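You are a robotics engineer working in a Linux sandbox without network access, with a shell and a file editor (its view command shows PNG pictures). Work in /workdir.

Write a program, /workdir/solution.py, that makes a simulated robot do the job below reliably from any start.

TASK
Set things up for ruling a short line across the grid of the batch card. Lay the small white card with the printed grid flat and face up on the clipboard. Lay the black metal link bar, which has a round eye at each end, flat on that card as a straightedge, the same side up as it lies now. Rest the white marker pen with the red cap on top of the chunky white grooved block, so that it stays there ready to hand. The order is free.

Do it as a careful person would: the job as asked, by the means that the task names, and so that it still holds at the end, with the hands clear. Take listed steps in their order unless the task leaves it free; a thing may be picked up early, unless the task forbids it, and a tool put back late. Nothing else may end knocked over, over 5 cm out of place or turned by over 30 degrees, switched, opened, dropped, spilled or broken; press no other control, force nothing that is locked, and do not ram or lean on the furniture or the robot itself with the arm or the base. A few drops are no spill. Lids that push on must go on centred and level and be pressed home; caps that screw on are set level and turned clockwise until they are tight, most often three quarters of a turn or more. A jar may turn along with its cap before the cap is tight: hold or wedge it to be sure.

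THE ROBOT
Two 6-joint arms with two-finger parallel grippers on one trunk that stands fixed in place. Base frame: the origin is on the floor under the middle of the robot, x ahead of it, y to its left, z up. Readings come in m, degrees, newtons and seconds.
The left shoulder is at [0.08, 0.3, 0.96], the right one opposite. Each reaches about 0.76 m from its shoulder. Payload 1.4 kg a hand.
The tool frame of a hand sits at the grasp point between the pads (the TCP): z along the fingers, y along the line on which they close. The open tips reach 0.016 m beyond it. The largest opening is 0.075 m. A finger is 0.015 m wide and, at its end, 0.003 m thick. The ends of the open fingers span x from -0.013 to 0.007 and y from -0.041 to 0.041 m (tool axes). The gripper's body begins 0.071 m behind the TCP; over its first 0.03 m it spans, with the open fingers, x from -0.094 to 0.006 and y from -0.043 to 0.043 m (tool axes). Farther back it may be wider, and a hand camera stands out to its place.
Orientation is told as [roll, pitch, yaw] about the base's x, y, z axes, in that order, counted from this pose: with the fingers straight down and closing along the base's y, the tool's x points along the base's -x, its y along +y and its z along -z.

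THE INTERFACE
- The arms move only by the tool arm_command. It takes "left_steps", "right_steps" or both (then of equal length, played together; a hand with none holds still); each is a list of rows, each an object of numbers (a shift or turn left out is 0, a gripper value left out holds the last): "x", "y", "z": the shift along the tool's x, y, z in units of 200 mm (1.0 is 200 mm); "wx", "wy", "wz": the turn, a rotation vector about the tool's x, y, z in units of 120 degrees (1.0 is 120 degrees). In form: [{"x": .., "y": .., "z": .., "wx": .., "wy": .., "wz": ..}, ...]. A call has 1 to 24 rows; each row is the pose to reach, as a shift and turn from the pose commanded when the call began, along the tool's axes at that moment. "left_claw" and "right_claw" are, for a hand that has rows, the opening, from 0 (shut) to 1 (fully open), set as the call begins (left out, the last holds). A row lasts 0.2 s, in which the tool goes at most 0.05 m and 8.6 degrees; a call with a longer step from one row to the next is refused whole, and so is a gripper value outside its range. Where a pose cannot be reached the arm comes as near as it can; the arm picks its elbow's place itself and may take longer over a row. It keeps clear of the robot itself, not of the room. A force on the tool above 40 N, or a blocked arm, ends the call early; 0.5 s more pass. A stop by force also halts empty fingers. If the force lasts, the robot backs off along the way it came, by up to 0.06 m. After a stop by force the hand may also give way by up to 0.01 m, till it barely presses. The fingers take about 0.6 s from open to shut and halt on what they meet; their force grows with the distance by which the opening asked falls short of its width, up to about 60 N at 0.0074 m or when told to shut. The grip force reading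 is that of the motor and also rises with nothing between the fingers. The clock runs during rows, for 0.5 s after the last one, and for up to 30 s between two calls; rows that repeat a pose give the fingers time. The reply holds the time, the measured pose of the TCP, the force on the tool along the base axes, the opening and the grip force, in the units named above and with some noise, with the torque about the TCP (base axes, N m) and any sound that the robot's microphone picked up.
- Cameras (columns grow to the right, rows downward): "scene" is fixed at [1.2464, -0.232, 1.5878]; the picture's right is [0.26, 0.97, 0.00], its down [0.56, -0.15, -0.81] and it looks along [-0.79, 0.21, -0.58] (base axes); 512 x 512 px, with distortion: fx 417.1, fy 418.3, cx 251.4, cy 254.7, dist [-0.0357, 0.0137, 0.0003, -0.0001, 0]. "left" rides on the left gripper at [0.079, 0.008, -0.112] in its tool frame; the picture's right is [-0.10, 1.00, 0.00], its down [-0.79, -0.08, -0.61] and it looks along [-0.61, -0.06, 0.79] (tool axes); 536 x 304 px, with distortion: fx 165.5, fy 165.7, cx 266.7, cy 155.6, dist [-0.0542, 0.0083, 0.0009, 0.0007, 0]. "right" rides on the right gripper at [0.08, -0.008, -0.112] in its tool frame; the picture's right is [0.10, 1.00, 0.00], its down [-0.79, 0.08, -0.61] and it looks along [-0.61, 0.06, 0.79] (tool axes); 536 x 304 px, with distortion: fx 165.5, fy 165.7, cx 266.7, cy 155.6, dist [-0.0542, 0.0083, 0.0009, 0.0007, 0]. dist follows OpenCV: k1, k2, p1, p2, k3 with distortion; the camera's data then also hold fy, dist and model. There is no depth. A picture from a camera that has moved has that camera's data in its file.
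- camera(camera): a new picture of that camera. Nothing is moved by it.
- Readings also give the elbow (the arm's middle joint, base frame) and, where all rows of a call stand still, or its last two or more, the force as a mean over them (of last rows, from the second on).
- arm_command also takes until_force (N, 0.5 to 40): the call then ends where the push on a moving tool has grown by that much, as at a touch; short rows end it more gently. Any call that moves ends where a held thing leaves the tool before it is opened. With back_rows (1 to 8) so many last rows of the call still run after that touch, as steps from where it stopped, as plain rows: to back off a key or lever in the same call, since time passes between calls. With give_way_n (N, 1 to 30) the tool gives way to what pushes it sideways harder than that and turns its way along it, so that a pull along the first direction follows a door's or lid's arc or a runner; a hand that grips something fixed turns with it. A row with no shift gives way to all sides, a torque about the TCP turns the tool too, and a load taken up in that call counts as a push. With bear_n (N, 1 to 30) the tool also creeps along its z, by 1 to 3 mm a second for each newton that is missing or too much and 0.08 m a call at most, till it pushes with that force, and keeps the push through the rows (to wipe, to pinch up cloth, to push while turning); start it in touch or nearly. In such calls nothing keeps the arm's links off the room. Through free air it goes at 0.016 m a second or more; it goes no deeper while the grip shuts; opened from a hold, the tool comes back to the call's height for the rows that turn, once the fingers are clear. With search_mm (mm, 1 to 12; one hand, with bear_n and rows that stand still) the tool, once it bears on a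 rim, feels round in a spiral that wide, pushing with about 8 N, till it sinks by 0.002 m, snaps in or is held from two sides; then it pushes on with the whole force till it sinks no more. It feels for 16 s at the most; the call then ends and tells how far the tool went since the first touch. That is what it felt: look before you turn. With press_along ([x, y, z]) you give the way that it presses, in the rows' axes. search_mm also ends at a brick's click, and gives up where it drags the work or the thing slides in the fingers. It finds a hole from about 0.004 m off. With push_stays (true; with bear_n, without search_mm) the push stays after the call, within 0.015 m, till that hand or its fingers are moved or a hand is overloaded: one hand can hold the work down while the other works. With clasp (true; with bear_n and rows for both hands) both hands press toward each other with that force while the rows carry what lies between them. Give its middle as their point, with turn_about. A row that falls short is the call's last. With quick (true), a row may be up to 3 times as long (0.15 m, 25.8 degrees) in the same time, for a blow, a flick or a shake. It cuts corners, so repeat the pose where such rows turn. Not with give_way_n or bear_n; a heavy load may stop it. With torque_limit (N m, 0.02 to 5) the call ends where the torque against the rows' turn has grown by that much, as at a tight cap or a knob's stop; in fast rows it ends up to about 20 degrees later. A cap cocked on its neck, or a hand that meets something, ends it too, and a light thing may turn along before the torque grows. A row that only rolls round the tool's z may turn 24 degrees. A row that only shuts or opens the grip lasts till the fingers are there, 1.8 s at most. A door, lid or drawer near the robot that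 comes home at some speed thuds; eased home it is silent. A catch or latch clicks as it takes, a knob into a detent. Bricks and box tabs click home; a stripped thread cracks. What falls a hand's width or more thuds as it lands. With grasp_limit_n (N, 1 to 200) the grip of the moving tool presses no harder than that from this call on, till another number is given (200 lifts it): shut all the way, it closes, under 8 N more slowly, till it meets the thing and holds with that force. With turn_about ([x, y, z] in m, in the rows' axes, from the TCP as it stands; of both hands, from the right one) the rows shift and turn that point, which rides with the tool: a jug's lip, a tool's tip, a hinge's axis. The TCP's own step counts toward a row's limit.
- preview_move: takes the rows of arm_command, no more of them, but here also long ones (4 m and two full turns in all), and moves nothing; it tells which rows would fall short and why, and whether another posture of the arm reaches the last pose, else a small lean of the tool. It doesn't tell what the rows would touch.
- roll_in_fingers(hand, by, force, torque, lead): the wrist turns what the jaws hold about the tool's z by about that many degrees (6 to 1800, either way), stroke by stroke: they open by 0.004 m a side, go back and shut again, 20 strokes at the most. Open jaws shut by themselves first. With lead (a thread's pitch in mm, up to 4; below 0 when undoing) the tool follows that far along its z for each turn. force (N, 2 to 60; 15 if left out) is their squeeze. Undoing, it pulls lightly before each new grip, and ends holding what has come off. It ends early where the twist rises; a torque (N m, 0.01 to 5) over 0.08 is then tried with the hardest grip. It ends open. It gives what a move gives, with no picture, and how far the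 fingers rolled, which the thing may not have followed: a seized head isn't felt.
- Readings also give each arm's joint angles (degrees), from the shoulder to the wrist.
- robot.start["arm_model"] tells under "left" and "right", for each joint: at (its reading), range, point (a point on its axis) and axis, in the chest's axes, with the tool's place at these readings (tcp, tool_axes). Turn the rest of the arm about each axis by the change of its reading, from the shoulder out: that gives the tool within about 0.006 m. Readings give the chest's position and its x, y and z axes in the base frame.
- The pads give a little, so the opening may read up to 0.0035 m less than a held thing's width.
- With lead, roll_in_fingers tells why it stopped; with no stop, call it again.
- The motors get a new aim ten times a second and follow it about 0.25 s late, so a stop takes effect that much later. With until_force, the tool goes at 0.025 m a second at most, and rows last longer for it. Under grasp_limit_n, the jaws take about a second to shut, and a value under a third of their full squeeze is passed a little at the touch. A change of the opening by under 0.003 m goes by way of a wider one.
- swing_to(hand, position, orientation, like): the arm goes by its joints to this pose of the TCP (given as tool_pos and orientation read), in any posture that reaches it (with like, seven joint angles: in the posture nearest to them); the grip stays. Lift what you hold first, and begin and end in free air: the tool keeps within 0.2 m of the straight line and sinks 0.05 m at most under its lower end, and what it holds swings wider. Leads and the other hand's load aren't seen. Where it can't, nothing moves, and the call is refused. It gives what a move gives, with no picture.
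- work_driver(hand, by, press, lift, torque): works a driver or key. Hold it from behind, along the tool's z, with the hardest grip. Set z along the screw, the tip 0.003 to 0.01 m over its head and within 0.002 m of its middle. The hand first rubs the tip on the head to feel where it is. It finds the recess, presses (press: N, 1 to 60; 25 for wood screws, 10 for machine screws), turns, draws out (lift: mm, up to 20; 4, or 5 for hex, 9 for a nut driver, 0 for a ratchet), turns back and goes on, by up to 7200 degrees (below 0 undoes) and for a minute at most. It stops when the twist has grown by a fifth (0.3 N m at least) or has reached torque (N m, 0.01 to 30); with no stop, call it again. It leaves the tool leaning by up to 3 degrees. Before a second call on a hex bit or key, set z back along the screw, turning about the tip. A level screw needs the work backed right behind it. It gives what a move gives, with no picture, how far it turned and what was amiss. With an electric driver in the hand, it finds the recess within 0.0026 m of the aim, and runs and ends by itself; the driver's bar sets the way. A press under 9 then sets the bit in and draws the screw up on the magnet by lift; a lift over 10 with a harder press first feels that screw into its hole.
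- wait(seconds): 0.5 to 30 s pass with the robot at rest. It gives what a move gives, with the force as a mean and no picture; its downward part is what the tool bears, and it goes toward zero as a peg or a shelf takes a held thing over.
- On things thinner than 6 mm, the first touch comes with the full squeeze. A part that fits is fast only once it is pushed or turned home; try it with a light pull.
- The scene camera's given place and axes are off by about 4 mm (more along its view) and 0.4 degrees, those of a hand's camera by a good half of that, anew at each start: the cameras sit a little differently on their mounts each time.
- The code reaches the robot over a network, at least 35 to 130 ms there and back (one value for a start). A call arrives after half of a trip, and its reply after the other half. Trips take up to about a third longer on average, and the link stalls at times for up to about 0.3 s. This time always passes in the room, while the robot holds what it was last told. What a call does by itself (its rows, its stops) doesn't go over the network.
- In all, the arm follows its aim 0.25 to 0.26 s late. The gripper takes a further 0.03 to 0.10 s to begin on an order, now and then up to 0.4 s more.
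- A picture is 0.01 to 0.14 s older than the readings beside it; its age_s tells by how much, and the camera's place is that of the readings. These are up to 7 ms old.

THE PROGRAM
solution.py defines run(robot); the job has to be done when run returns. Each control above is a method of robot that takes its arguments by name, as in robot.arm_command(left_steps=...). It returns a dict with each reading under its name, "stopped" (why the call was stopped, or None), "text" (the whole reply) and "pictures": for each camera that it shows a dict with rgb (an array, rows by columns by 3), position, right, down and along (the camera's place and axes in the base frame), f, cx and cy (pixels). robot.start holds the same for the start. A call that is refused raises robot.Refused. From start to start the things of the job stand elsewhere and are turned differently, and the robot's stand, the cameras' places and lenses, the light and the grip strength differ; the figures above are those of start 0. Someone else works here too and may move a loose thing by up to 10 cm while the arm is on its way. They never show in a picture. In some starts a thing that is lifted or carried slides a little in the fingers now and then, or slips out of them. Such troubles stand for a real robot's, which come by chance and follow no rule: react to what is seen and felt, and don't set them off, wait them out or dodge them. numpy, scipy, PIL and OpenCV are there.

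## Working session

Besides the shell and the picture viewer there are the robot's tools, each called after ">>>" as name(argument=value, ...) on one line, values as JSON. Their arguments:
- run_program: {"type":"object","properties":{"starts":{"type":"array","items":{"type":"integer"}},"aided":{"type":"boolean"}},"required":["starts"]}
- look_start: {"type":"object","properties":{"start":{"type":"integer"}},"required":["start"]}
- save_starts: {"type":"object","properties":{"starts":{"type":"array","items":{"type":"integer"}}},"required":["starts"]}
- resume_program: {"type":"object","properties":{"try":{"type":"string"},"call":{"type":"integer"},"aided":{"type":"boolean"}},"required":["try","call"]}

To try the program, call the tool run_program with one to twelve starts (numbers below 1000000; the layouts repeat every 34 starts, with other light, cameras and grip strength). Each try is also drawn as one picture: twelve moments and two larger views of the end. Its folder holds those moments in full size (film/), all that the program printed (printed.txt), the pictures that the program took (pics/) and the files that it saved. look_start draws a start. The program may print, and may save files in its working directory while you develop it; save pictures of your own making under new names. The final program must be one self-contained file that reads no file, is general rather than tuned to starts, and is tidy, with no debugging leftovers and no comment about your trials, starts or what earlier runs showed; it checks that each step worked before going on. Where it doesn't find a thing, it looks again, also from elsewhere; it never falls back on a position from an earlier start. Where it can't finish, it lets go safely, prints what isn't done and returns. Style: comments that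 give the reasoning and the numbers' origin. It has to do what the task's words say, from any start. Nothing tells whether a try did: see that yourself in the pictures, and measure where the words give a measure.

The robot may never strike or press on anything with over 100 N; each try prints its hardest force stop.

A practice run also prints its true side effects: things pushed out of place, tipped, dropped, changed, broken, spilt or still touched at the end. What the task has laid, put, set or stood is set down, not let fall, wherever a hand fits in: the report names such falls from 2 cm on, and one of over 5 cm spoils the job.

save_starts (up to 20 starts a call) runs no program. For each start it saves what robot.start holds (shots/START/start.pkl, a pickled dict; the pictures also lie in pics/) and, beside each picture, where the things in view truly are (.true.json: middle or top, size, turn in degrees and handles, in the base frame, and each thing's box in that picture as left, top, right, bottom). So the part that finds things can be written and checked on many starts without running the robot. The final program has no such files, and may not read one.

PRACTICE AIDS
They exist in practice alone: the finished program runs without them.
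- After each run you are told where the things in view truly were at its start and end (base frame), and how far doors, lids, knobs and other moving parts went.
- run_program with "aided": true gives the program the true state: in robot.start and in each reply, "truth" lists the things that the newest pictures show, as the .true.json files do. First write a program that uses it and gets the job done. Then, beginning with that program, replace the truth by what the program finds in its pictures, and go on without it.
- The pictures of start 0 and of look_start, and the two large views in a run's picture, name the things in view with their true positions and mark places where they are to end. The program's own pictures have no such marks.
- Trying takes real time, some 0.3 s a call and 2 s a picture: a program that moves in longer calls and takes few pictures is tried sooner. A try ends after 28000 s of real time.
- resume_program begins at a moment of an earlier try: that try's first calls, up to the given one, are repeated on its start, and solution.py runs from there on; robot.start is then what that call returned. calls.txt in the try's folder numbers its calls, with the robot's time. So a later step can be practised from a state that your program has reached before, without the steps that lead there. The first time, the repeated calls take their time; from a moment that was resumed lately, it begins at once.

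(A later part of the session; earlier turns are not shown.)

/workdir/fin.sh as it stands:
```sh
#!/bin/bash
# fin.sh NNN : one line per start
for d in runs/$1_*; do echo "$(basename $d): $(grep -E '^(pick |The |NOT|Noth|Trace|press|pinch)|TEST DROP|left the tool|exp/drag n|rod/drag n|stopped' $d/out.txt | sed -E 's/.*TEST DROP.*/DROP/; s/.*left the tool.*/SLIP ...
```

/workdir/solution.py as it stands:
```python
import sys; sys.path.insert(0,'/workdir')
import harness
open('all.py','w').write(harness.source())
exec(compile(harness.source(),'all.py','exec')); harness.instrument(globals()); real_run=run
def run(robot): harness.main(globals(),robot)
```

>>> run_program(starts=[54,284,221,247,245,255,223,306,315,202,231,226], aided=true)

```text
start 54: the program ran to its end; ended at 297 s after 168 calls; force stops 0; side effects: none; picture: runs/044_start54/film.png
truly, at the start (base frame, m): index card middle [0.679, -0.301, 0.901], turned -87.0 degrees; clipboard middle [0.686, -0.013, 0.91], turned 2.0 degrees; link arm middle [0.602, 0.39, 0.907], turned -10.0 degrees; marker pen middle [0.741, 0.297, 0.909], turned -9.0 degrees; white nest block middle [0.695, 0.204, 0.935], turned 0.0 degrees; red tag middle [0.543, -0.095, 0.879], turned 0.0 degrees; black link arm bush middle [0.644, 0.382, 0.92], slid to 0.0 (shut 0.0, open 0.01); near fixture clamp middle [0.637, -0.537, 1.013], turned to 31.0 degrees (shut 0.0, open 95.0); round sensor connector middle [0.785, -0.195, 0.907], turned 9.0 degrees; near fixture swing stop middle [0.77, -0.413, 1.043], turned to -90.0 degrees (shut -90.0, open 0.0)
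truly, at the end (base frame, m): index card middle [0.661, 0.013, 0.906], turned -33.0 degrees; clipboard middle [0.685, -0.014, 0.91], turned 2.0 degrees; link arm middle [0.656, 0.016, 0.914], turned -28.0 degrees; marker pen middle [0.697, 0.183, 0.969], turned 0.0 degrees; white nest block middle [0.695, 0.205, 0.935], turned 0.0 degrees; red tag middle [0.543, -0.095, 0.879], turned 0.0 degrees; near fixture clamp middle [0.637, -0.537, 1.013], turned to 31.0 degrees (shut 0.0, open 95.0)
truly, parts that move: black link arm bush slides from 0 (shut) to 10 (open) mm: 0 at the start, 0 to 0 on the way, 0 at the end; near fixture clamp turns from 0 (shut) to 95 (open) degrees: 31 at the start, 31 to 31 on the way, 31 at the end; near fixture swing stop turns from -90 (shut) to 0 (open) degrees: -90 at the start, -90 to -90 on the way, -90 at the end

start 284: the program ran to its end; ended at 258 s after 144 calls; force stops 0; side effects: none; picture: runs/044_start284/film.png
truly, at the start (base frame, m): index card middle [0.605, -0.337, 0.901], turned -37.0 degrees; clipboard middle [0.636, -0.063, 0.91], turned 2.0 degrees; link arm middle [0.657, 0.32, 0.907], turned -14.0 degrees; marker pen middle [0.568, 0.244, 0.909], turned 171.0 degrees; white nest block middle [0.645, 0.154, 0.935], turned 0.0 degrees; red tag middle [0.493, -0.145, 0.879], turned 0.0 degrees; black link arm bush middle [0.699, 0.309, 0.92], slid to 0.0 (shut 0.0, open 0.01); round sensor connector middle [0.735, -0.245, 0.907], turned 9.0 degrees; near fixture clamp middle [0.587, -0.587, 1.013], turned to 31.0 degrees (shut 0.0, open 95.0); near fixture swing stop middle [0.72, -0.463, 1.043], turned to -90.0 degrees (shut -90.0, open 0.0)
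truly, at the end (base frame, m): index card middle [0.616, -0.044, 0.906], turned -33.0 degrees; clipboard middle [0.635, -0.063, 0.91], turned 2.0 degrees; link arm middle [0.611, -0.039, 0.914], turned -33.0 degrees; marker pen middle [0.638, 0.136, 0.97], turned -180.0 degrees; white nest block middle [0.645, 0.155, 0.935], turned 0.0 degrees; red tag middle [0.493, -0.145, 0.879], turned 0.0 degrees; near fixture clamp middle [0.587, -0.587, 1.013], turned to 31.0 degrees (shut 0.0, open 95.0); near fixture swing stop middle [0.72, -0.463, 1.043], turned to -90.0 degrees (shut -90.0, open 0.0); black link arm bush middle [0.648, -0.063, 0.926], slid to 0.0 (shut 0.0, open 0.01)
truly, parts that move: black link arm bush slides from 0 (shut) to 10 (open) mm: 0 at the start, 0 to 0 on the way, 0 at the end; near fixture clamp turns from 0 (shut) to 95 (open) degrees: 31 at the start, 31 to 31 on the way, 31 at the end; near fixture swing stop turns from -90 (shut) to 0 (open) degrees: -90 at the start, -90 to -90 on the way, -90 at the end

start 221: the program ran to its end; ended at 318 s after 168 calls; force stops 0; side effects: none; picture: runs/044_start221/film.png
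truly, at the start (base frame, m): index card middle [0.569, -0.389, 0.901], turned 96.0 degrees; clipboard middle [0.636, -0.013, 0.91], turned 2.0 degrees; link arm middle [0.744, 0.388, 0.907], turned 176.0 degrees; marker pen middle [0.697, 0.307, 0.909], turned 166.0 degrees; white nest block middle [0.645, 0.204, 0.935], turned 0.0 degrees; near fixture clamp middle [0.587, -0.537, 1.013], turned to 31.0 degrees (shut 0.0, open 95.0); black link arm bush middle [0.701, 0.39, 0.92], slid to 0.0 (shut 0.0, open 0.01); purple nutrunner bit middle [0.546, -0.85, 0.889], turned to 0.0 degrees (shut 0.0, open 360.0); near fixture swing stop middle [0.72, -0.413, 1.043], turned to -90.0 degrees (shut -90.0, open 0.0); red tag middle [0.493, -0.095, 0.879], turned 0.0 degrees; sensor lead middle [0.781, -0.5, 0.931]; thin grey lead middle [0.794, 0.115, 0.906]
truly, at the end (base frame, m): index card middle [0.609, 0.017, 0.906], turned 148.0 degrees; clipboard middle [0.635, -0.014, 0.91], turned 2.0 degrees; link arm middle [0.61, 0.016, 0.914], turned 149.0 degrees; marker pen middle [0.655, 0.185, 0.968], turned -179.0 degrees; white nest block middle [0.645, 0.205, 0.935], turned 0.0 degrees; red tag middle [0.493, -0.095, 0.879], turned 0.0 degrees; near fixture clamp middle [0.587, -0.537, 1.013], turned to 31.0 degrees (shut 0.0, open 95.0); black link arm bush middle [0.573, 0.038, 0.927], slid to 0.0 (shut 0.0, open 0.01); near fixture swing stop middle [0.72, -0.413, 1.043], turned to -90.0 degrees (shut -90.0, open 0.0)
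truly, parts that move: near fixture clamp turns from 0 (shut) to 95 (open) degrees: 31 at the start, 31 to 31 on the way, 31 at the end; black link arm bush slides from 0 (shut) to 10 (open) mm: 0 at the start, 0 to 0 on the way, 0 at the end; purple nutrunner bit turns from 0 (shut) to 360 (open) degrees: 0 at the start, 0 to 0 on the way, 0 at the end; near fixture swing stop turns from -90 (shut) to 0 (open) degrees: -90 at the start, -90 to -90 on the way, -90 at the end

start 247: the program ran to its end; ended at 284 s after 152 calls; force stops 0; side effects: none; picture: runs/044_start247/film.png
truly, at the start (base frame, m): index card middle [0.578, -0.349, 0.901], turned 47.0 degrees; clipboard middle [0.636, -0.013, 0.91], turned 2.0 degrees; link arm middle [0.562, 0.357, 0.907], turned 11.0 degrees; marker pen middle [0.717, 0.363, 0.909], turned -138.0 degrees; white nest block middle [0.647, 0.223, 0.935], turned -1.0 degrees; black link arm bush middle [0.604, 0.366, 0.92], slid to 0.0 (shut 0.0, open 0.01); near fixture clamp middle [0.587, -0.537, 1.013], turned to 31.0 degrees (shut 0.0, open 95.0); near fixture swing stop middle [0.72, -0.413, 1.043], turned to -90.0 degrees (shut -90.0, open 0.0); red tag middle [0.493, -0.095, 0.879], turned 0.0 degrees; purple nutrunner bit middle [0.546, -0.85, 0.889], turned to 0.0 degrees (shut 0.0, open 360.0); sensor lead middle [0.781, -0.5, 0.931]; thin grey lead middle [0.794, 0.124, 0.906]
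truly, at the end (base frame, m): index card middle [0.603, -0.003, 0.906], turned 139.0 degrees; clipboard middle [0.635, -0.014, 0.91], turned 2.0 degrees; link arm middle [0.609, -0.006, 0.914], turned -40.0 degrees; marker pen middle [0.637, 0.2, 0.97], turned 179.0 degrees; white nest block middle [0.647, 0.223, 0.935], turned 0.0 degrees; red tag middle [0.493, -0.095, 0.879], turned 0.0 degrees; near fixture clamp middle [0.587, -0.537, 1.013], turned to 31.0 degrees (shut 0.0, open 95.0); near fixture swing stop middle [0.72, -0.413, 1.043], turned to -90.0 degrees (shut -90.0, open 0.0)
truly, parts that move: black link arm bush slides from 0 (shut) to 10 (open) mm: 0 at the start, 0 to 0 on the way, 0 at the end; near fixture clamp turns from 0 (shut) to 95 (open) degrees: 31 at the start, 31 to 31 on the way, 31 at the end; near fixture swing stop turns from -90 (shut) to 0 (open) degrees: -90 at the start, -90 to -90 on the way, -90 at the end; purple nutrunner bit turns from 0 (shut) to 360 (open) degrees: 0 at the start, 0 to 0 on the way, 0 at the end

start 245: the program ran to its end; ended at 350 s after 173 calls; force stops 0; side effects: none; picture: runs/044_start245/film.png
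truly, at the start (base frame, m): index card middle [0.567, -0.384, 0.901], turned -160.0 degrees; clipboard middle [0.615, -0.003, 0.91], turned 1.0 degrees; link arm middle [0.726, 0.373, 0.907], turned -175.0 degrees; marker pen middle [0.637, 0.313, 0.909], turned -179.0 degrees; white nest block middle [0.634, 0.239, 0.935], turned 5.0 degrees; near fixture clamp middle [0.587, -0.537, 1.013], turned to 31.0 degrees (shut 0.0, open 95.0); black link arm bush middle [0.683, 0.369, 0.92], slid to 0.0 (shut 0.0, open 0.01); near fixture swing stop middle [0.72, -0.413, 1.043], turned to -90.0 degrees (shut -90.0, open 0.0); red tag middle [0.493, -0.095, 0.879], turned 0.0 degrees; purple nutrunner bit middle [0.546, -0.85, 0.889], turned to 0.0 degrees (shut 0.0, open 360.0); sensor lead middle [0.781, -0.5, 0.931]; thin grey lead middle [0.791, 0.12, 0.906]
truly, at the end (base frame, m): index card middle [0.579, 0.04, 0.907], turned 174.0 degrees; clipboard middle [0.61, -0.002, 0.91], turned 2.0 degrees; link arm middle [0.586, 0.036, 0.915], turned 171.0 degrees; marker pen middle [0.639, 0.217, 0.969], turned -176.0 degrees; white nest block middle [0.634, 0.239, 0.935], turned 5.0 degrees; red tag middle [0.493, -0.095, 0.879], turned 0.0 degrees; near fixture clamp middle [0.587, -0.537, 1.013], turned to 31.0 degrees (shut 0.0, open 95.0); black link arm bush middle [0.543, 0.043, 0.928], slid to 0.0 (shut 0.0, open 0.01); near fixture swing stop middle [0.72, -0.413, 1.043], turned to -90.0 degrees (shut -90.0, open 0.0); round sensor connector middle [0.714, -0.189, 0.907], turned 2.0 degrees
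truly, parts that move: near fixture clamp turns from 0 (shut) to 95 (open) degrees: 31 at the start, 31 to 31 on the way, 31 at the end; black link arm bush slides from 0 (shut) to 10 (open) mm: 0 at the start, 0 to 0 on the way, 0 at the end; near fixture swing stop turns from -90 (shut) to 0 (open) degrees: -90 at the start, -90 to -90 on the way, -90 at the end; purple nutrunner bit turns from 0 (shut) to 360 (open) degrees: 0 at the start, 0 to 0 on the way, 0 at the end

start 255: the program ran to its end; ended at 367 s after 180 calls; force stops 0; side effects: none; picture: runs/044_start255/film.png
truly, at the start (base frame, m): index card middle [0.569, -0.389, 0.901], turned 96.0 degrees; clipboard middle [0.636, -0.013, 0.91], turned 2.0 degrees; link arm middle [0.744, 0.388, 0.907], turned 176.0 degrees; marker pen middle [0.697, 0.307, 0.909], turned 166.0 degrees; white nest block middle [0.645, 0.204, 0.935], turned 0.0 degrees; near fixture clamp middle [0.587, -0.537, 1.013], turned to 31.0 degrees (shut 0.0, open 95.0); black link arm bush middle [0.701, 0.39, 0.92], slid to 0.0 (shut 0.0, open 0.01); purple nutrunner bit middle [0.546, -0.85, 0.889], turned to 0.0 degrees (shut 0.0, open 360.0); red tag middle [0.493, -0.095, 0.879], turned 0.0 degrees; near fixture swing stop middle [0.72, -0.413, 1.043], turned to -90.0 degrees (shut -90.0, open 0.0); sensor lead middle [0.781, -0.5, 0.931]; thin grey lead middle [0.794, 0.115, 0.906]
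truly, at the end (base frame, m): index card middle [0.607, 0.011, 0.906], turned 146.0 degrees; clipboard middle [0.635, -0.014, 0.91], turned 2.0 degrees; link arm middle [0.606, 0.012, 0.914], turned 146.0 degrees; marker pen middle [0.647, 0.186, 0.969], turned -180.0 degrees; white nest block middle [0.645, 0.205, 0.935], turned 0.0 degrees; red tag middle [0.493, -0.095, 0.879], turned 0.0 degrees; near fixture clamp middle [0.587, -0.537, 1.013], turned to 31.0 degrees (shut 0.0, open 95.0); black link arm bush middle [0.57, 0.036, 0.927], slid to 0.0 (shut 0.0, open 0.01); near fixture swing stop middle [0.72, -0.413, 1.043], turned to -90.0 degrees (shut -90.0, open 0.0)
truly, parts that move: near fixture clamp turns from 0 (shut) to 95 (open) degrees: 31 at the start, 31 to 31 on the way, 31 at the end; black link arm bush slides from 0 (shut) to 10 (open) mm: 0 at the start, 0 to 0 on the way, 0 at the end; purple nutrunner bit turns from 0 (shut) to 360 (open) degrees: 0 at the start, 0 to 0 on the way, 0 at the end; near fixture swing stop turns from -90 (shut) to 0 (open) degrees: -90 at the start, -90 to -90 on the way, -90 at the end

start 223: the program ran to its end; ended at 314 s after 162 calls; force stops 0; side effects: none; picture: runs/044_start223/film.png
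truly, at the start (base frame, m): index card middle [0.576, -0.417, 0.901], turned -67.0 degrees; clipboard middle [0.636, -0.063, 0.91], turned 2.0 degrees; link arm middle [0.583, 0.279, 0.907], turned -31.0 degrees; marker pen middle [0.701, 0.29, 0.909], turned -79.0 degrees; white nest block middle [0.645, 0.154, 0.935], turned 0.0 degrees; near fixture clamp middle [0.587, -0.587, 1.013], turned to 31.0 degrees (shut 0.0, open 95.0); red tag middle [0.493, -0.145, 0.879], turned 0.0 degrees; near fixture swing stop middle [0.72, -0.463, 1.043], turned to -90.0 degrees (shut -90.0, open 0.0); sensor lead middle [0.781, -0.55, 0.931]
truly, at the end (base frame, m): index card middle [0.607, -0.036, 0.906], turned -38.0 degrees; clipboard middle [0.635, -0.063, 0.91], turned 2.0 degrees; link arm middle [0.608, -0.039, 0.914], turned -39.0 degrees; marker pen middle [0.62, 0.129, 0.969], turned 1.0 degrees; white nest block middle [0.645, 0.154, 0.935], turned 0.0 degrees; red tag middle [0.493, -0.145, 0.879], turned 0.0 degrees; near fixture clamp middle [0.587, -0.587, 1.013], turned to 31.0 degrees (shut 0.0, open 95.0); black link arm bush middle [0.642, -0.066, 0.927], slid to 0.0 (shut 0.0, open 0.01); near fixture swing stop middle [0.72, -0.463, 1.043], turned to -90.0 degrees (shut -90.0, open 0.0)
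truly, parts that move: near fixture clamp turns from 0 (shut) to 95 (open) degrees: 31 at the start, 31 to 31 on the way, 31 at the end; near fixture swing stop turns from -90 (shut) to 0 (open) degrees: -90 at the start, -90 to -90 on the way, -90 at the end; black link arm bush slides from 0 (shut) to 10 (open) mm: 0 at the start, 0 to 0 on the way, 0 at the end

start 306: the program ran to its end; ended at 282 s after 152 calls; force stops 0; side effects: none; picture: runs/044_start306/film.png
truly, at the start (base frame, m): index card middle [0.512, -0.403, 0.901], turned -42.0 degrees; clipboard middle [0.586, -0.063, 0.91], turned 2.0 degrees; link arm middle [0.605, 0.343, 0.907], turned 4.0 degrees; marker pen middle [0.615, 0.266, 0.909], turned 173.0 degrees; white nest block middle [0.595, 0.154, 0.935], turned 0.0 degrees; near fixture clamp middle [0.537, -0.587, 1.013], turned to 31.0 degrees (shut 0.0, open 95.0); black link arm bush middle [0.648, 0.346, 0.92], slid to 0.0 (shut 0.0, open 0.01); near fixture swing stop middle [0.67, -0.463, 1.043], turned to -90.0 degrees (shut -90.0, open 0.0); red tag middle [0.443, -0.145, 0.879], turned 0.0 degrees; sensor lead middle [0.731, -0.55, 0.931]; thin grey lead middle [0.744, 0.065, 0.906]; purple nutrunner bit middle [0.496, -0.9, 0.889], turned to 0.0 degrees (shut 0.0, open 360.0); round sensor connector middle [0.685, -0.245, 0.907], turned 9.0 degrees
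truly, at the end (base frame, m): index card middle [0.564, -0.047, 0.906], turned -39.0 degrees; clipboard middle [0.586, -0.063, 0.91], turned 2.0 degrees; link arm middle [0.569, -0.051, 0.914], turned -39.0 degrees; marker pen middle [0.594, 0.134, 0.969], turned -180.0 degrees; white nest block middle [0.595, 0.154, 0.935], turned 0.0 degrees; red tag middle [0.443, -0.145, 0.879], turned 0.0 degrees; near fixture clamp middle [0.537, -0.587, 1.013], turned to 31.0 degrees (shut 0.0, open 95.0); near fixture swing stop middle [0.67, -0.463, 1.043], turned to -90.0 degrees (shut -90.0, open 0.0); black link arm bush middle [0.603, -0.078, 0.926], slid to 0.0 (shut 0.0, open 0.01); round sensor connector middle [0.684, -0.245, 0.907], turned 10.0 degrees
truly, parts that move: near fixture clamp turns from 0 (shut) to 95 (open) degrees: 31 at the start, 31 to 31 on the way, 31 at the end; black link arm bush slides from 0 (shut) to 10 (open) mm: 0 at the start, 0 to 0 on the way, 0 at the end; near fixture swing stop turns from -90 (shut) to 0 (open) degrees: -90 at the start, -90 to -90 on the way, -90 at the end; purple nutrunner bit turns from 0 (shut) to 360 (open) degrees: 0 at the start, 0 to 0 on the way, 0 at the end

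start 315: the program ran to its end; ended at 322 s after 175 calls; force stops 0; side effects: none; picture: runs/044_start315/film.png
truly, at the start (base frame, m): index card middle [0.578, -0.349, 0.901], turned 47.0 degrees; clipboard middle [0.636, -0.013, 0.91], turned 2.0 degrees; link arm middle [0.562, 0.357, 0.907], turned 11.0 degrees; marker pen middle [0.717, 0.363, 0.909], turned -138.0 degrees; white nest block middle [0.647, 0.223, 0.935], turned -1.0 degrees; black link arm bush middle [0.604, 0.366, 0.92], slid to 0.0 (shut 0.0, open 0.01); near fixture clamp middle [0.587, -0.537, 1.013], turned to 31.0 degrees (shut 0.0, open 95.0); near fixture swing stop middle [0.72, -0.413, 1.043], turned to -90.0 degrees (shut -90.0, open 0.0); red tag middle [0.493, -0.095, 0.879], turned 0.0 degrees; purple nutrunner bit middle [0.546, -0.85, 0.889], turned to 0.0 degrees (shut 0.0, open 360.0); sensor lead middle [0.781, -0.5, 0.931]; thin grey lead middle [0.794, 0.124, 0.906]
truly, at the end (base frame, m): index card middle [0.594, 0.003, 0.906], turned 132.0 degrees; clipboard middle [0.632, -0.017, 0.91], turned 1.0 degrees; link arm middle [0.6, 0.0, 0.914], turned -48.0 degrees; marker pen middle [0.624, 0.201, 0.969], turned 178.0 degrees; white nest block middle [0.647, 0.223, 0.935], turned 0.0 degrees; red tag middle [0.493, -0.095, 0.879], turned 0.0 degrees; near fixture clamp middle [0.587, -0.537, 1.013], turned to 31.0 degrees (shut 0.0, open 95.0); near fixture swing stop middle [0.72, -0.413, 1.043], turned to -90.0 degrees (shut -90.0, open 0.0)
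truly, parts that move: black link arm bush slides from 0 (shut) to 10 (open) mm: 0 at the start, 0 to 0 on the way, 0 at the end; near fixture clamp turns from 0 (shut) to 95 (open) degrees: 31 at the start, 31 to 31 on the way, 31 at the end; near fixture swing stop turns from -90 (shut) to 0 (open) degrees: -90 at the start, -90 to -90 on the way, -90 at the end; purple nutrunner bit turns from 0 (shut) to 360 (open) degrees: 0 at the start, 0 to 0 on the way, 0 at the end

start 202: the program ran to its end; ended at 244 s after 142 calls; force stops 0; side effects: none; picture: runs/044_start202/film.png
truly, at the start (base frame, m): index card middle [0.553, -0.286, 0.901], turned -9.0 degrees; clipboard middle [0.636, -0.012, 0.91], turned 2.0 degrees; link arm middle [0.596, 0.374, 0.907], turned 0.0 degrees; marker pen middle [0.62, 0.3, 0.909], turned 0.0 degrees; white nest block middle [0.614, 0.22, 0.935], turned -4.0 degrees; red tag middle [0.493, -0.095, 0.879], turned 0.0 degrees; black link arm bush middle [0.639, 0.374, 0.92], slid to 0.0 (shut 0.0, open 0.01); near fixture clamp middle [0.587, -0.537, 1.013], turned to 31.0 degrees (shut 0.0, open 95.0); round sensor connector middle [0.732, -0.176, 0.911], turned 7.0 degrees; near fixture swing stop middle [0.72, -0.413, 1.043], turned to -90.0 degrees (shut -90.0, open 0.0); thin grey lead middle [0.79, 0.129, 0.906]; sensor lead middle [0.781, -0.5, 0.931]
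truly, at the end (base frame, m): index card middle [0.606, 0.015, 0.906], turned -18.0 degrees; clipboard middle [0.633, -0.012, 0.91], turned 3.0 degrees; link arm middle [0.608, 0.015, 0.914], turned -17.0 degrees; marker pen middle [0.616, 0.198, 0.969], turned -4.0 degrees; white nest block middle [0.614, 0.22, 0.935], turned -4.0 degrees; red tag middle [0.493, -0.095, 0.879], turned 0.0 degrees; near fixture clamp middle [0.587, -0.537, 1.013], turned to 31.0 degrees (shut 0.0, open 95.0); near fixture swing stop middle [0.72, -0.413, 1.043], turned to -90.0 degrees (shut -90.0, open 0.0)
truly, parts that move: black link arm bush slides from 0 (shut) to 10 (open) mm: 0 at the start, 0 to 0 on the way, 0 at the end; near fixture clamp turns from 0 (shut) to 95 (open) degrees: 31 at the start, 31 to 31 on the way, 31 at the end; near fixture swing stop turns from -90 (shut) to 0 (open) degrees: -90 at the start, -90 to -90 on the way, -90 at the end

start 231: the program ran to its end; ended at 253 s after 140 calls; force stops 0; side effects: none; picture: runs/044_start231/film.png
truly, at the start (base frame, m): index card middle [0.608, -0.364, 0.901], turned 59.0 degrees; clipboard middle [0.636, -0.012, 0.91], turned 2.0 degrees; link arm middle [0.546, 0.371, 0.907], turned 171.0 degrees; marker pen middle [0.649, 0.307, 0.909], turned 178.0 degrees; white nest block middle [0.588, 0.217, 0.935], turned 7.0 degrees; black link arm bush middle [0.503, 0.377, 0.92], slid to 0.0 (shut 0.0, open 0.01); near fixture clamp middle [0.587, -0.537, 1.013], turned to 31.0 degrees (shut 0.0, open 95.0); near fixture swing stop middle [0.72, -0.413, 1.043], turned to -90.0 degrees (shut -90.0, open 0.0); purple nutrunner bit middle [0.546, -0.85, 0.889], turned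 to 0.0 degrees (shut 0.0, open 360.0); red tag middle [0.493, -0.095, 0.879], turned 0.0 degrees; sensor lead middle [0.781, -0.5, 0.931]
truly, at the end (base frame, m): index card middle [0.611, 0.008, 0.906], turned 148.0 degrees; clipboard middle [0.634, -0.014, 0.91], turned 2.0 degrees; link arm middle [0.61, 0.01, 0.914], turned 148.0 degrees; marker pen middle [0.589, 0.197, 0.969], turned -174.0 degrees; white nest block middle [0.588, 0.217, 0.935], turned 7.0 degrees; red tag middle [0.493, -0.095, 0.879], turned 0.0 degrees; near fixture clamp middle [0.587, -0.537, 1.013], turned to 31.0 degrees (shut 0.0, open 95.0); black link arm bush middle [0.573, 0.033, 0.927], slid to 0.0 (shut 0.0, open 0.01); near fixture swing stop middle [0.72, -0.413, 1.043], turned to -90.0 degrees (shut -90.0, open 0.0)
truly, parts that move: black link arm bush slides from 0 (shut) to 10 (open) mm: 0 at the start, 0 to 0 on the way, 0 at the end; near fixture clamp turns from 0 (shut) to 95 (open) degrees: 31 at the start, 31 to 31 on the way, 31 at the end; near fixture swing stop turns from -90 (shut) to 0 (open) degrees: -90 at the start, -90 to -90 on the way, -90 at the end; purple nutrunner bit turns from 0 (shut) to 360 (open) degrees: 0 at the start, 0 to 0 on the way, 0 at the end

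start 226: the program ran to its end; ended at 428 s after 226 calls; force stops 0; side effects: none; picture: runs/044_start226/film.png
truly, at the start (base frame, m): index card middle [0.621, -0.316, 0.901], turned 45.0 degrees; clipboard middle [0.686, -0.013, 0.91], turned 2.0 degrees; link arm middle [0.62, 0.37, 0.907], turned -22.0 degrees; marker pen middle [0.725, 0.33, 0.909], turned -86.0 degrees; white nest block middle [0.695, 0.204, 0.935], turned 0.0 degrees; red tag middle [0.543, -0.095, 0.879], turned 0.0 degrees; black link arm bush middle [0.66, 0.354, 0.92], slid to 0.0 (shut 0.0, open 0.01); near fixture clamp middle [0.637, -0.537, 1.013], turned to 31.0 degrees (shut 0.0, open 95.0); round sensor connector middle [0.785, -0.195, 0.907], turned 9.0 degrees; near fixture swing stop middle [0.77, -0.413, 1.043], turned to -90.0 degrees (shut -90.0, open 0.0)
truly, at the end (base frame, m): index card middle [0.649, 0.002, 0.906], turned 132.0 degrees; clipboard middle [0.684, -0.014, 0.91], turned 2.0 degrees; link arm middle [0.654, -0.001, 0.914], turned -42.0 degrees; marker pen middle [0.684, 0.182, 0.969], turned 0.0 degrees; white nest block middle [0.695, 0.204, 0.935], turned 0.0 degrees; red tag middle [0.543, -0.095, 0.879], turned 0.0 degrees; near fixture clamp middle [0.637, -0.537, 1.013], turned to 31.0 degrees (shut 0.0, open 95.0)
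truly, parts that move: black link arm bush slides from 0 (shut) to 10 (open) mm: 0 at the start, 0 to 0 on the way, 0 at the end; near fixture clamp turns from 0 (shut) to 95 (open) degrees: 31 at the start, 31 to 31 on the way, 31 at the end; near fixture swing stop turns from -90 (shut) to 0 (open) degrees: -90 at the start, -90 to -90 on the way, -90 at the end
```

```bash
cd /workdir; ./fin.sh 044
```

```text
044_start202: p P l0f m0f c+ l+ m+ 
044_start221: p P m0f l13f drag124 l0f c+ m+ l+ 
044_start223: p P l0f m8f c+ l+ m+ 
044_start226: p P l3f m12h m12h m11h drag138 m13f drag153 m5h m0f c+ l+ m+ 
044_start231: p P l0f m0f c+ l+ m+ 
044_start245: p P l6f m0f c+ l+ m+ 
044_start247: p P l0f m5f m6f c+ l+ m+ 
044_start255: p P m0f l13f drag140 l0f c+ m+ l+ 
044_start284: p P l2f m0f m0f c+ l+ m+ 
044_start306: p P l0f m0f m0f c+ l+ m+ 
044_start315: p P m7f l0f l1f c+ m+ l+ 
044_start54: p p P l4f m2f c+ l+ m+ 
```

```bash
cd /workdir && ls && wc -l src/*.py && cat build.py && cat head.txt
```

```text
__pycache__
b0.py
ba.py
bench.py
bench2.py
bench3.py
build.py
dev.py
devdrop.py
devsol.py
e.py
e1.py
e2.py
e3.py
e4.py
ed.py
ef.py
fin.sh
final.py
fitl.py
fm.py
harness.py
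head.txt
jl.py
jo.py
k0.py
kin.py
lay.py
mkds.py
mkds2.py
mkdsb.py
mont.py
mv.py
ov.py
pics
pics.py
rep.py
rep2.py
res.py
rp.py
runs
shots
show.py
sl.py
sm.sh
solution.py
src
st.py
start0
sv.py
t.py
t1.py
t10.py
t11.py
t12.py
t2.py
t3.py
t4.py
t5.py
t6.py
t7.py
t8.py
t9.py
tt.py
u.py
v
views.py
x1.txt
z.py
zo.py
zoom.py
  140 src/a_geom.py
  210 src/b_shapes.py
  132 src/c_view.py
  346 src/d_world.py
  186 src/e_arm.py
  344 src/f_job.py
  126 src/g_rods.py
  200 src/h_run.py
 1684 total
import harness
s=open('head.txt').read()+''.join(l for l in harness.source().splitlines(True) if not l.rstrip().endswith('#DBG'))
compile(s,'x','exec'); open('solution.py','w').write(s); open('final.py','w').write(s)
print(len(s.splitlines()),'lines; longer than 120:',sum(len(l)>120 for l in s.splitlines()))
"""Set things up for ruling a line: the batch card on the clipboard, the link bar on the card,
and the marker pen on the grooved block.

Things are found by fitting their outlines and contrasts to the pictures. The same fits to the
bench, the clipboard and the block tell how far each hand really is from its readings. The right
hand slides the card over the bench's edge, pinches it there and lays it on the clipboard; the left
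hand then moves the link and the marker. Every step begins with a new look, and a part of the job
counts as done only once it has been seen to be done.
"""
```

```bash
cd /workdir && cat src/a_*.py src/b_*.py
```

```text
from functools import partial

import cv2
import numpy as np
from scipy.ndimage import maximum_filter
from scipy.spatial.transform import Rotation

# ------------------------------------------------------------------------------------------
# Poses: 4 x 4 matrices, in metres and degrees. All helpers work on whole stacks of them.
# ------------------------------------------------------------------------------------------


def shift(x=0.0, y=0.0, z=0.0):
    x, y, z = np.broadcast_arrays(x, y, z)
    pose = np.tile(np.eye(4), x.shape + (1, 1))
    pose[..., :3, 3] = np.stack([x, y, z], -1)
    return pose


def turn(axis, degrees):
    angle = np.radians(degrees)
    i, j = {"x": (1, 2), "y": (2, 0), "z": (0, 1)}[axis]
    pose = np.tile(np.eye(4), angle.shape + (1, 1))
    pose[..., i, i] = pose[..., j, j] = np.cos(angle)
    pose[..., j, i], pose[..., i, j] = np.sin(angle), -np.sin(angle)
    return pose


def spin(vector):
    """The turn by a rotation vector."""
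    poses = np.tile(np.eye(4), (np.size(vector) // 3, 1, 1))
    poses[:, :3, :3] = Rotation.from_rotvec(np.reshape(vector, (-1, 3)), degrees=True).as_matrix()
    return poses.reshape(np.shape(vector)[:-1] + (4, 4))


def lying(x, y, z, yaw):
    return shift(x, y, z) @ turn("z", yaw)


def place(pose):
    return pose[..., :3, 3]


def yaw_of(pose):
    return np.degrees(np.arctan2(pose[..., 1, 0], pose[..., 0, 0]))


def apply(pose, points):
    return np.asarray(points) @ np.swapaxes(pose[..., :3, :3], -1, -2) + pose[..., None, :3, 3]


def difference(to, start):
    """Shift and rotation vector, both in base axes, that lead from one pose to another."""
    way, rotation = place(to) - place(start), to[..., :3, :3] @ np.swapaxes(start[..., :3, :3], -1, -2)
    vector = Rotation.from_matrix(rotation.reshape(-1, 3, 3)).as_rotvec(degrees=True)
    return np.concatenate([way, vector.reshape(way.shape)], -1)


def moved(pose, change):
    """The pose after such a difference: it turns about its own origin."""
    result = spin(change[..., 3:]) @ pose
    result[..., :3, 3] = place(pose) + change[..., :3]
    return result


def apart(one, other):
    """How far apart two poses are; a degree counts as 1.5 mm, as at the end of a hand-sized thing."""
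    return norm(difference(one, other) * np.repeat([1, 0.0015], 3), axis=-1)


def wrap(degrees, period=360):
    return (degrees + period / 2) % period - period / 2


def lack(value, wanted, unit):
    """A cost for falling short of what is wanted: 1 at one unit short, 4 at two."""
    return (np.maximum(wanted - value, 0) / unit)**2


def grid(*axes):
    """All combinations of the given values, one to a row."""
    return np.stack(np.meshgrid(*axes, indexing="ij"), -1).reshape(-1, len(axes)).astype(float)


inverse, norm = np.linalg.inv, np.linalg.norm

# ------------------------------------------------------------------------------------------
# The arm. Lengths and joint ranges are those of robot.start["arm_model"].
# ------------------------------------------------------------------------------------------

DOWN = turn("y", 180)                # the tool at orientation [0, 0, 0]
ARM_FOOT = {"left": (0.06, 0.3, 0.96), "right": (0.06, -0.3, 0.96)}    # on the first axis
SHOULDER, UPPER_ARM, FOREARM, WRIST = 0.02, 0.264, 0.2522, 0.074
ELBOW_STRAIGHT = 13.76               # the elbow's reading when the arm is stretched
WRIST_TO_TCP = (0.044, 0.0, 0.1663)
HOME = np.array([0, 8, 118, 54, 0, 0])
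JOINT_LIMITS = np.array([148, 118, 175, 88, 88, 118])


def joints(hand, pose):
    """The six joint angles for a tool pose, and the reach that the arm has to spare there."""
    wrist = place(pose) - pose[..., :3, :3] @ WRIST_TO_TCP - ARM_FOOT[hand]
    swivel = np.arctan2(wrist[..., 1], wrist[..., 0])
    in_plane = turn("z", -np.degrees(swivel)) @ pose
    pitch = np.arctan2(in_plane[..., 0, 2], in_plane[..., 2, 2]) % (2 * np.pi)
    side = np.arcsin(np.clip(in_plane[..., 1, 2], -1, 1))
    rest = turn("y", 180 - np.degrees(pitch)) @ in_plane
    roll = np.arctan2(rest[..., 0, 1], -rest[..., 0, 0])
    out = np.hypot(wrist[..., 0], wrist[..., 1]) - SHOULDER - WRIST * np.sin(pitch)
    up = wrist[..., 2] - WRIST * np.cos(pitch)
    span = np.hypot(out, up)
    bend = np.arccos(np.clip((span**2 - UPPER_ARM**2 - FOREARM**2) / (2 * UPPER_ARM * FOREARM), -1, 1))
    lift = np.arctan2(out, up) - np.arctan2(FOREARM * np.sin(bend), UPPER_ARM + FOREARM * np.cos(bend))
    elbow = bend + np.radians(ELBOW_STRAIGHT)
    angles = np.stack([swivel, lift, elbow, pitch - lift - elbow, side, roll], -1)
    return np.degrees(angles), UPPER_ARM + FOREARM - span


def tool_pose(hand, angles):
    swivel, lift, elbow, pitch, side, roll = np.moveaxis(angles, -1, 0)
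    return (shift(*ARM_FOOT[hand]) @ turn("z", swivel) @ shift(x=SHOULDER)
            @ turn("y", lift) @ shift(z=UPPER_ARM)
            @ turn("y", elbow - ELBOW_STRAIGHT) @ shift(z=FOREARM)
            @ turn("y", pitch + ELBOW_STRAIGHT) @ shift(z=WRIST)
            @ turn("x", -side) @ turn("z", roll) @ shift(*WRIST_TO_TCP))


def heading_to(hand, point):
    return np.degrees(np.arctan2(point[1] - ARM_FOOT[hand][1], point[0] - ARM_FOOT[hand][0]))


def pointing(heading, tilt, roll=0.0):
    """Fingers tilted from straight down toward a heading, then rolled about themselves."""
    return turn("z", heading) @ turn("y", -np.asarray(tilt)) @ DOWN @ turn("z", roll)


def read_pose(reply, hand):
    roll, pitch, yaw = reply[hand + "_orientation"]
    return shift(*reply[hand + "_tool_pos"]) @ turn("z", yaw) @ turn("y", pitch) @ turn("x", roll) @ DOWN


# ------------------------------------------------------------------------------------------
# What the things look like. Sizes are in mm, measured on rectified pictures, in each thing's
# own frame: origin under its middle, x along its length, z up.
# ------------------------------------------------------------------------------------------

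LIGHT, RED, INK = range(3)           # the layers that View makes of a picture


def line(a, b, spacing=10.0):
    """Evenly spread points between two ends."""
    a, b = np.array(a, float), np.array(b, float)
    count = max(1, round(norm(b - a) / spacing))
    return a + np.outer((np.arange(count) + 0.5) / count, b - a)


def rectangle(x0, x1, y0, y1, z):
    return [(x0, y0, z), (x1, y0, z), (x1, y1, z), (x0, y1, z), (x0, y0, z)]


def arc(x, radius, z, first=0, last=360, y=0):
    angles = np.radians(np.linspace(first, last, round((last - first) / 36) + 1))
    return [(x + radius * np.cos(a), y + radius * np.sin(a), z) for a in angles]


class Shape:
    """Edges, and pairs of point sets that differ in one layer of the picture."""

    def __init__(self, radius, edge_share=0.5, knob=()):
        self.radius, self.edge_share = radius / 1000, edge_share
        self.knob = np.float32(knob) / 1000      # a ball (x, y, z, radius) that hides lower parts
        self.edges = np.zeros((0, 10), np.float32)
        self.contrasts = []

    def edge(self, corners, sign, layer=LIGHT, spacing=10.0, round_by=0.0, half_height=0.0):
        """An outline, anticlockwise. sign: +1 if the layer is higher inside, -1 if lower, 0 if
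        either. For a rod (round_by) or an upright wall (half_height) give the middle line:
        where the outline is seen then depends on the viewpoint."""
        for a, b in zip(corners, corners[1:]):
            along = np.subtract(b, a) / norm(np.subtract(b, a))
            rows = [[*point / 1000, *along, round_by / 1000, half_height / 1000, sign, layer]
                    for point in line(a, b, spacing)]
            self.edges = np.vstack([self.edges, np.float32(rows)])

    def contrast(self, layer, high, low, full, ratio=1, broad=True):
        """The layer is higher at the high points than ratio times at the low ones; full is the
        difference that counts in full. Broad contrasts show even from a few mm off."""
        self.contrasts.append((layer, np.float32(high) / 1000, np.float32(low) / 1000, full, ratio, broad))

    def past_knob(self, points, poses):
        """1 for each point that the knob leaves in sight of a camera at the origin, else 0."""
        if not len(self.knob):
            return np.ones(len(points), np.float32)
        rays, knob = apply(poses, points), apply(poses, self.knob[None, :3])
        share = np.minimum((rays * knob).sum(-1, keepdims=True) / (rays * rays).sum(-1, keepdims=True), 1)
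        return np.float32((norm(rays * share - knob, axis=-1) > self.knob[3]) | (points[:, 2] > self.knob[2]))


def bench_shape():
    """The origin is the front left corner of the top. The red tag and the black sensor box
    give a hold along the front edge, which looks the same everywhere."""
    shape = Shape(600)
    for y0, y1 in ((0, -420), (-590, -1100)):
        shape.edge([(0, y0, 0), (0, y1, 0)], +1, spacing=14)
        shape.edge([(0, y0, -38.6), (0, y1, -38.6)], 0, spacing=35)
    shape.edge([(500, 0, 0), (0, 0, 0)], +1, spacing=18)
    tag = [(15, 1), (-10, 1), (-30, -10), (-45, -27)]
    shape.edge([(x, -426, z) for x, z in tag], +1, RED, spacing=7)
    shape.edge([(x, -585, z) for x, z in tag[::-1]], +1, RED, spacing=7)
    shape.edge(rectangle(167, 211, -767, -723, 7), -1, spacing=14, half_height=7)
    for inside, outside in ((-436, -416), (-575, -595)):
        shape.contrast(RED, grid([-12, -4], inside, 0), grid([-12, -4], outside, 0), 0.4)
    shape.contrast(LIGHT, grid(8, [-30, -90, -330, -400, -620, -700, -800], 0),
                   grid(-6, [-30, -90, -330, -400, -620, -700, -800], 0), 0.6)
    return shape


def clipboard_shape():
    """An A4 sheet in a dark border, with the clip at +y and the print on the -x half."""
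    shape = Shape(170)
    shape.edge(rectangle(-105.5, 105.5, -148.7, 148.7, 4), +1, spacing=13)
    for side in (-1, 1):
        shape.contrast(LIGHT, grid(side * 99, [-120, 0, 120], 4), grid(side * 110, [-120, 0, 120], 4), 0.8)
    shape.contrast(LIGHT, grid([-80, 80], [-139, 139], 4), grid([-80, 80], [-152, 156], 4), 0.8)
    rows = range(-110, 110, 11)
    shape.contrast(INK, grid(range(-85, -25, 6), rows, 4), grid(range(15, 50, 6), rows, 4), 0.04, broad=False)
    shape.contrast(INK, grid(range(-45, 46, 6), range(120, 141, 5), 8), grid(range(-45, 46, 6), range(-138, -119, 5), 4),
                   0.1, broad=False)
    return shape


def block_shape():
    """Two end pieces with two screws each; between them, past the cross grooves, a low lane
    on the -y side and two steps on the +y side."""
    shape = Shape(110)
    for face in ((56, 109, -40, 40, 58), (-109, -56, -40, 40, 58), (-39, 39, -40, -8, 57),
                 (-41, 41, -3.5, 40, 65), (-18.5, 18.5, 12, 40, 71)):
        shape.edge(rectangle(*face), 0, spacing=12)
    for end in (-1, 1):
        top = np.vstack([grid([end * 66, end * 80], [-27, 0, 27], 58), grid(end * 95, [-10, 10], 58)])
        shape.contrast(LIGHT, top, grid(end * 48, [-30, -15, 0, 15, 30], 57), 0.15)
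        for y in (-26, 26):
            shape.edge(arc(end * 95.3, 4, 58, y=y)[::2], -1)
            shape.contrast(INK, [(end * 95.3, y, 58)], top[top[:, 1] * y >= 0], 0.2, ratio=4)
    return shape


def card_shape():
    """The heading tells the card from other paper; its edges hardly show on the clipboard."""
    shape = Shape(55, edge_share=0.3)
    shape.edge(rectangle(-63.5, 63.5, -38, 38, 1.5), +1)
    letters = [[(-39, 17), (-39, 26.4), (-32, 26), (-32, 22), (-38, 21.7), (-31, 20.5), (-31.5, 17.3), (-39, 17)],
               [(-27.7, 16), (-23, 27), (-18.3, 16)], [(-26, 19.5), (-20, 19.5)],
               [(-17.5, 26.4), (-8.3, 26.4)], [(-13, 26), (-13, 16)],
               [(3, 24.5), (-1.3, 26.6), (-5, 25), (-6, 21.6), (-5, 18.2), (-1.3, 16.7), (3, 18.8)],
               [(6.9, 16), (6.9, 27)], [(14.8, 16), (14.8, 27)], [(7, 21.7), (14.8, 21.7)],
               [(28.3, 16), (28.3, 27), (22.8, 19), (30.5, 19)], [(37.6, 16), (37.6, 27), (32.1, 19), (39.8, 19)]]
    strokes = np.vstack([line((*a, 1.5), (*b, 1.5), 2.5) for path in letters for a, b in zip(path, path[1:])])
    band = grid(np.arange(-43, 43.1, 1.5), [13.5, 17, 20, 23, 26, 29.5], 1.5)
    gaps = band[norm(band[:, None] - strokes, axis=2).min(1) > 2.4]
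    margin = np.vstack([grid([-30, 0, 30], [33.5, 4, -13, -31], 1.5), grid([-51, 51], [21.5, -13], 1.5)])
    rules = np.array([8.4, 0, -8.4, -16.8, -25.2])
    for xs in ([-36, -30, -23], [-13, -5, 7, 13], [27, 32, 37]):
        shape.contrast(INK, grid(xs, 21.5, 1.5), margin, 0.08, ratio=2.5)
    for x0, x1 in ((-45, -17), (-17, 12), (12, 45)):
        shape.contrast(INK, *[p[(p[:, 0] >= x0) & (p[:, 0] < x1)] for p in (strokes, gaps)], 0.2, broad=False)
    shape.contrast(INK, grid(range(-50, 51, 20), rules, 1.5), grid(range(-50, 51, 20), rules - 4.2, 1.5),
                   0.04, broad=False)
    return shape


def dark_bar(shape, z):
    """Add the tests for a black shank at this height, with lighter ground beside it and past its small end."""
    shank = grid([-26, -14, -2, 10], 0, z)
    for ground in (grid([-32, -18, -4, 10], -24, z - 4), grid([-32, -18, -4, 10], 24, z - 4),
                   arc(-48.5, 28, 7, 126, 234)):
        shape.contrast(LIGHT, ground, shank, 0.8)
    return shank


def free_ends(shape):
    """Add the tests that tell a link without its pale bush from a stretch of a long dark border."""
    for ground, eye in (((73, 0, 16), (50, 0, 16)), ((-70, 0, 11), (-52, 0, 11))):
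        shape.contrast(LIGHT, [ground], [eye], 0.6)


LINK_OUTLINE = arc(-48.5, 11.2, 7, 50, 310) + [(27, -10.7, 7)] + arc(43, 16.4, 7, -135, 135) + [(-38, 7.7, 7)]


def link_shape():
    """The pale bush stands out of the big eye at +x, on the side that has to stay up."""
    shape = Shape(55, knob=(43, 0, 20.5, 12.5))
    shape.edge(LINK_OUTLINE, -1, spacing=7, half_height=6.7)
    for x, wall, top, ring, hole in ((43, 16, 25.3, 12, 4.8), (-48.5, 11, 14, 8.5, 3.8)):
        shape.edge([(x, 0, 1), (x, 0, 13), (x, 0, 1)], -1, spacing=6, round_by=wall)
        shape.edge(arc(x, ring, top), +1)
        shape.edge(arc(x, hole, top)[::2], -1)
    black = np.vstack([dark_bar(shape, 12), arc(43, 14.5, 5)[1:]])
    shape.contrast(LIGHT, arc(43, 8, 25.3)[1::2], black, 1.0)
    return shape


def link_on_edge_shape(side):
    """After a fall the link may stand on the rims of its eyes, with the bush toward side * y."""
    shape = Shape(55)
    for x0, x1, z, half in ((-54, -43, 11.2, 10.6), (-36, -5, 12.7, 8.4), (-5, 26, 14.5, 10), (35, 51, 16.4, 15.6)):
        shape.edge([(x0, -6.8, z), (x1, -6.8, z)], -1, spacing=8, half_height=half)
        shape.edge([(x1, 6.8, z), (x0, 6.8, z)], -1, spacing=8, half_height=half)
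    for x, y0, y1, z, radius, sign in ((-48.5, -6, 6, 11.2, 11.2, -1), (43, -6, 6, 16.4, 16.4, -1),
                                       (43, side * 9, side * 16, 16.4, 9, 0)):
        shape.edge([(x, y0, z), (x, y1, z), (x, y0, z)], sign, spacing=4 if sign else 2, round_by=radius)
    shape.edge([(37, side * 18.3, 16.4), (49, side * 18.3, 16.4)], 0, spacing=2, half_height=11.5)
    dark_bar(shape, 15)
    free_ends(shape)
    shape.contrast(LIGHT, grid([30, 43, 56], -side * 24, 16), grid([33, 43, 53], 0, [16, 26]), 0.6)
    return shape


def link_upside_down_shape():
    """Then it is black all over, and the bush raises the big eye by 11 mm."""
    shape = Shape(55)
    shape.edge([(x, y, z + 0.107 * (x + 60)) for x, y, z in LINK_OUTLINE], -1, spacing=7, half_height=6.7)
    dark_bar(shape, 16)
    free_ends(shape)
    shape.contrast(LIGHT, arc(43, 30, 20, -108, 108), arc(43, 11, 25)[1:], 0.8)
    return shape


def marker_shape():
    """A white barrel between the red cap at +x and a red plug."""
    shape = Shape(60)
    for x0, x1, radius, sign, layer, spacing in ((22, 62, 9.2, +1, RED, 5), (-67, -60, 8.2, +1, RED, 4),
                                                 (-58, 18, 8.2, 0, LIGHT, 10)):
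        shape.edge([(x0, 0, 9), (x1, 0, 9), (x0, 0, 9)], sign, layer, spacing, round_by=radius)
    for x, z, radius, way in ((21, 17, 0, -1), (-60, 17, 0, 1), (57.5, 9, 10.5, 1), (-59, 9, 10.5, -1)):
        shape.edge([(x, -4 * way, z), (x, 4 * way, z)], +1, RED, spacing=2.5, round_by=radius)
    cap, barrel = grid([32, 44, 56], 0, 14), grid([-46, -36, -6, 6], 0, 14)
    for side in (-1, 1):
        shape.contrast(RED, cap, cap + (0, side * 22, -3), 0.4)
    shape.contrast(RED, cap, np.vstack([barrel[2:], [(95, 0, 9)]]), 0.4)
    shape.contrast(RED, [(-64, 0, 15)], [(-46, 0, 14), (-64, 21, 11), (-64, -21, 11)], 0.25)
    shape.contrast(LIGHT, barrel, cap, 0.5)
    return shape


SHAPES = {"bench": bench_shape(), "clipboard": clipboard_shape(), "block": block_shape(),
          "card": card_shape(), "link": link_shape(), "marker": marker_shape(),
          "link, bush left": link_on_edge_shape(1), "link, bush right": link_on_edge_shape(-1),
          "link, bush down": link_upside_down_shape()}
```

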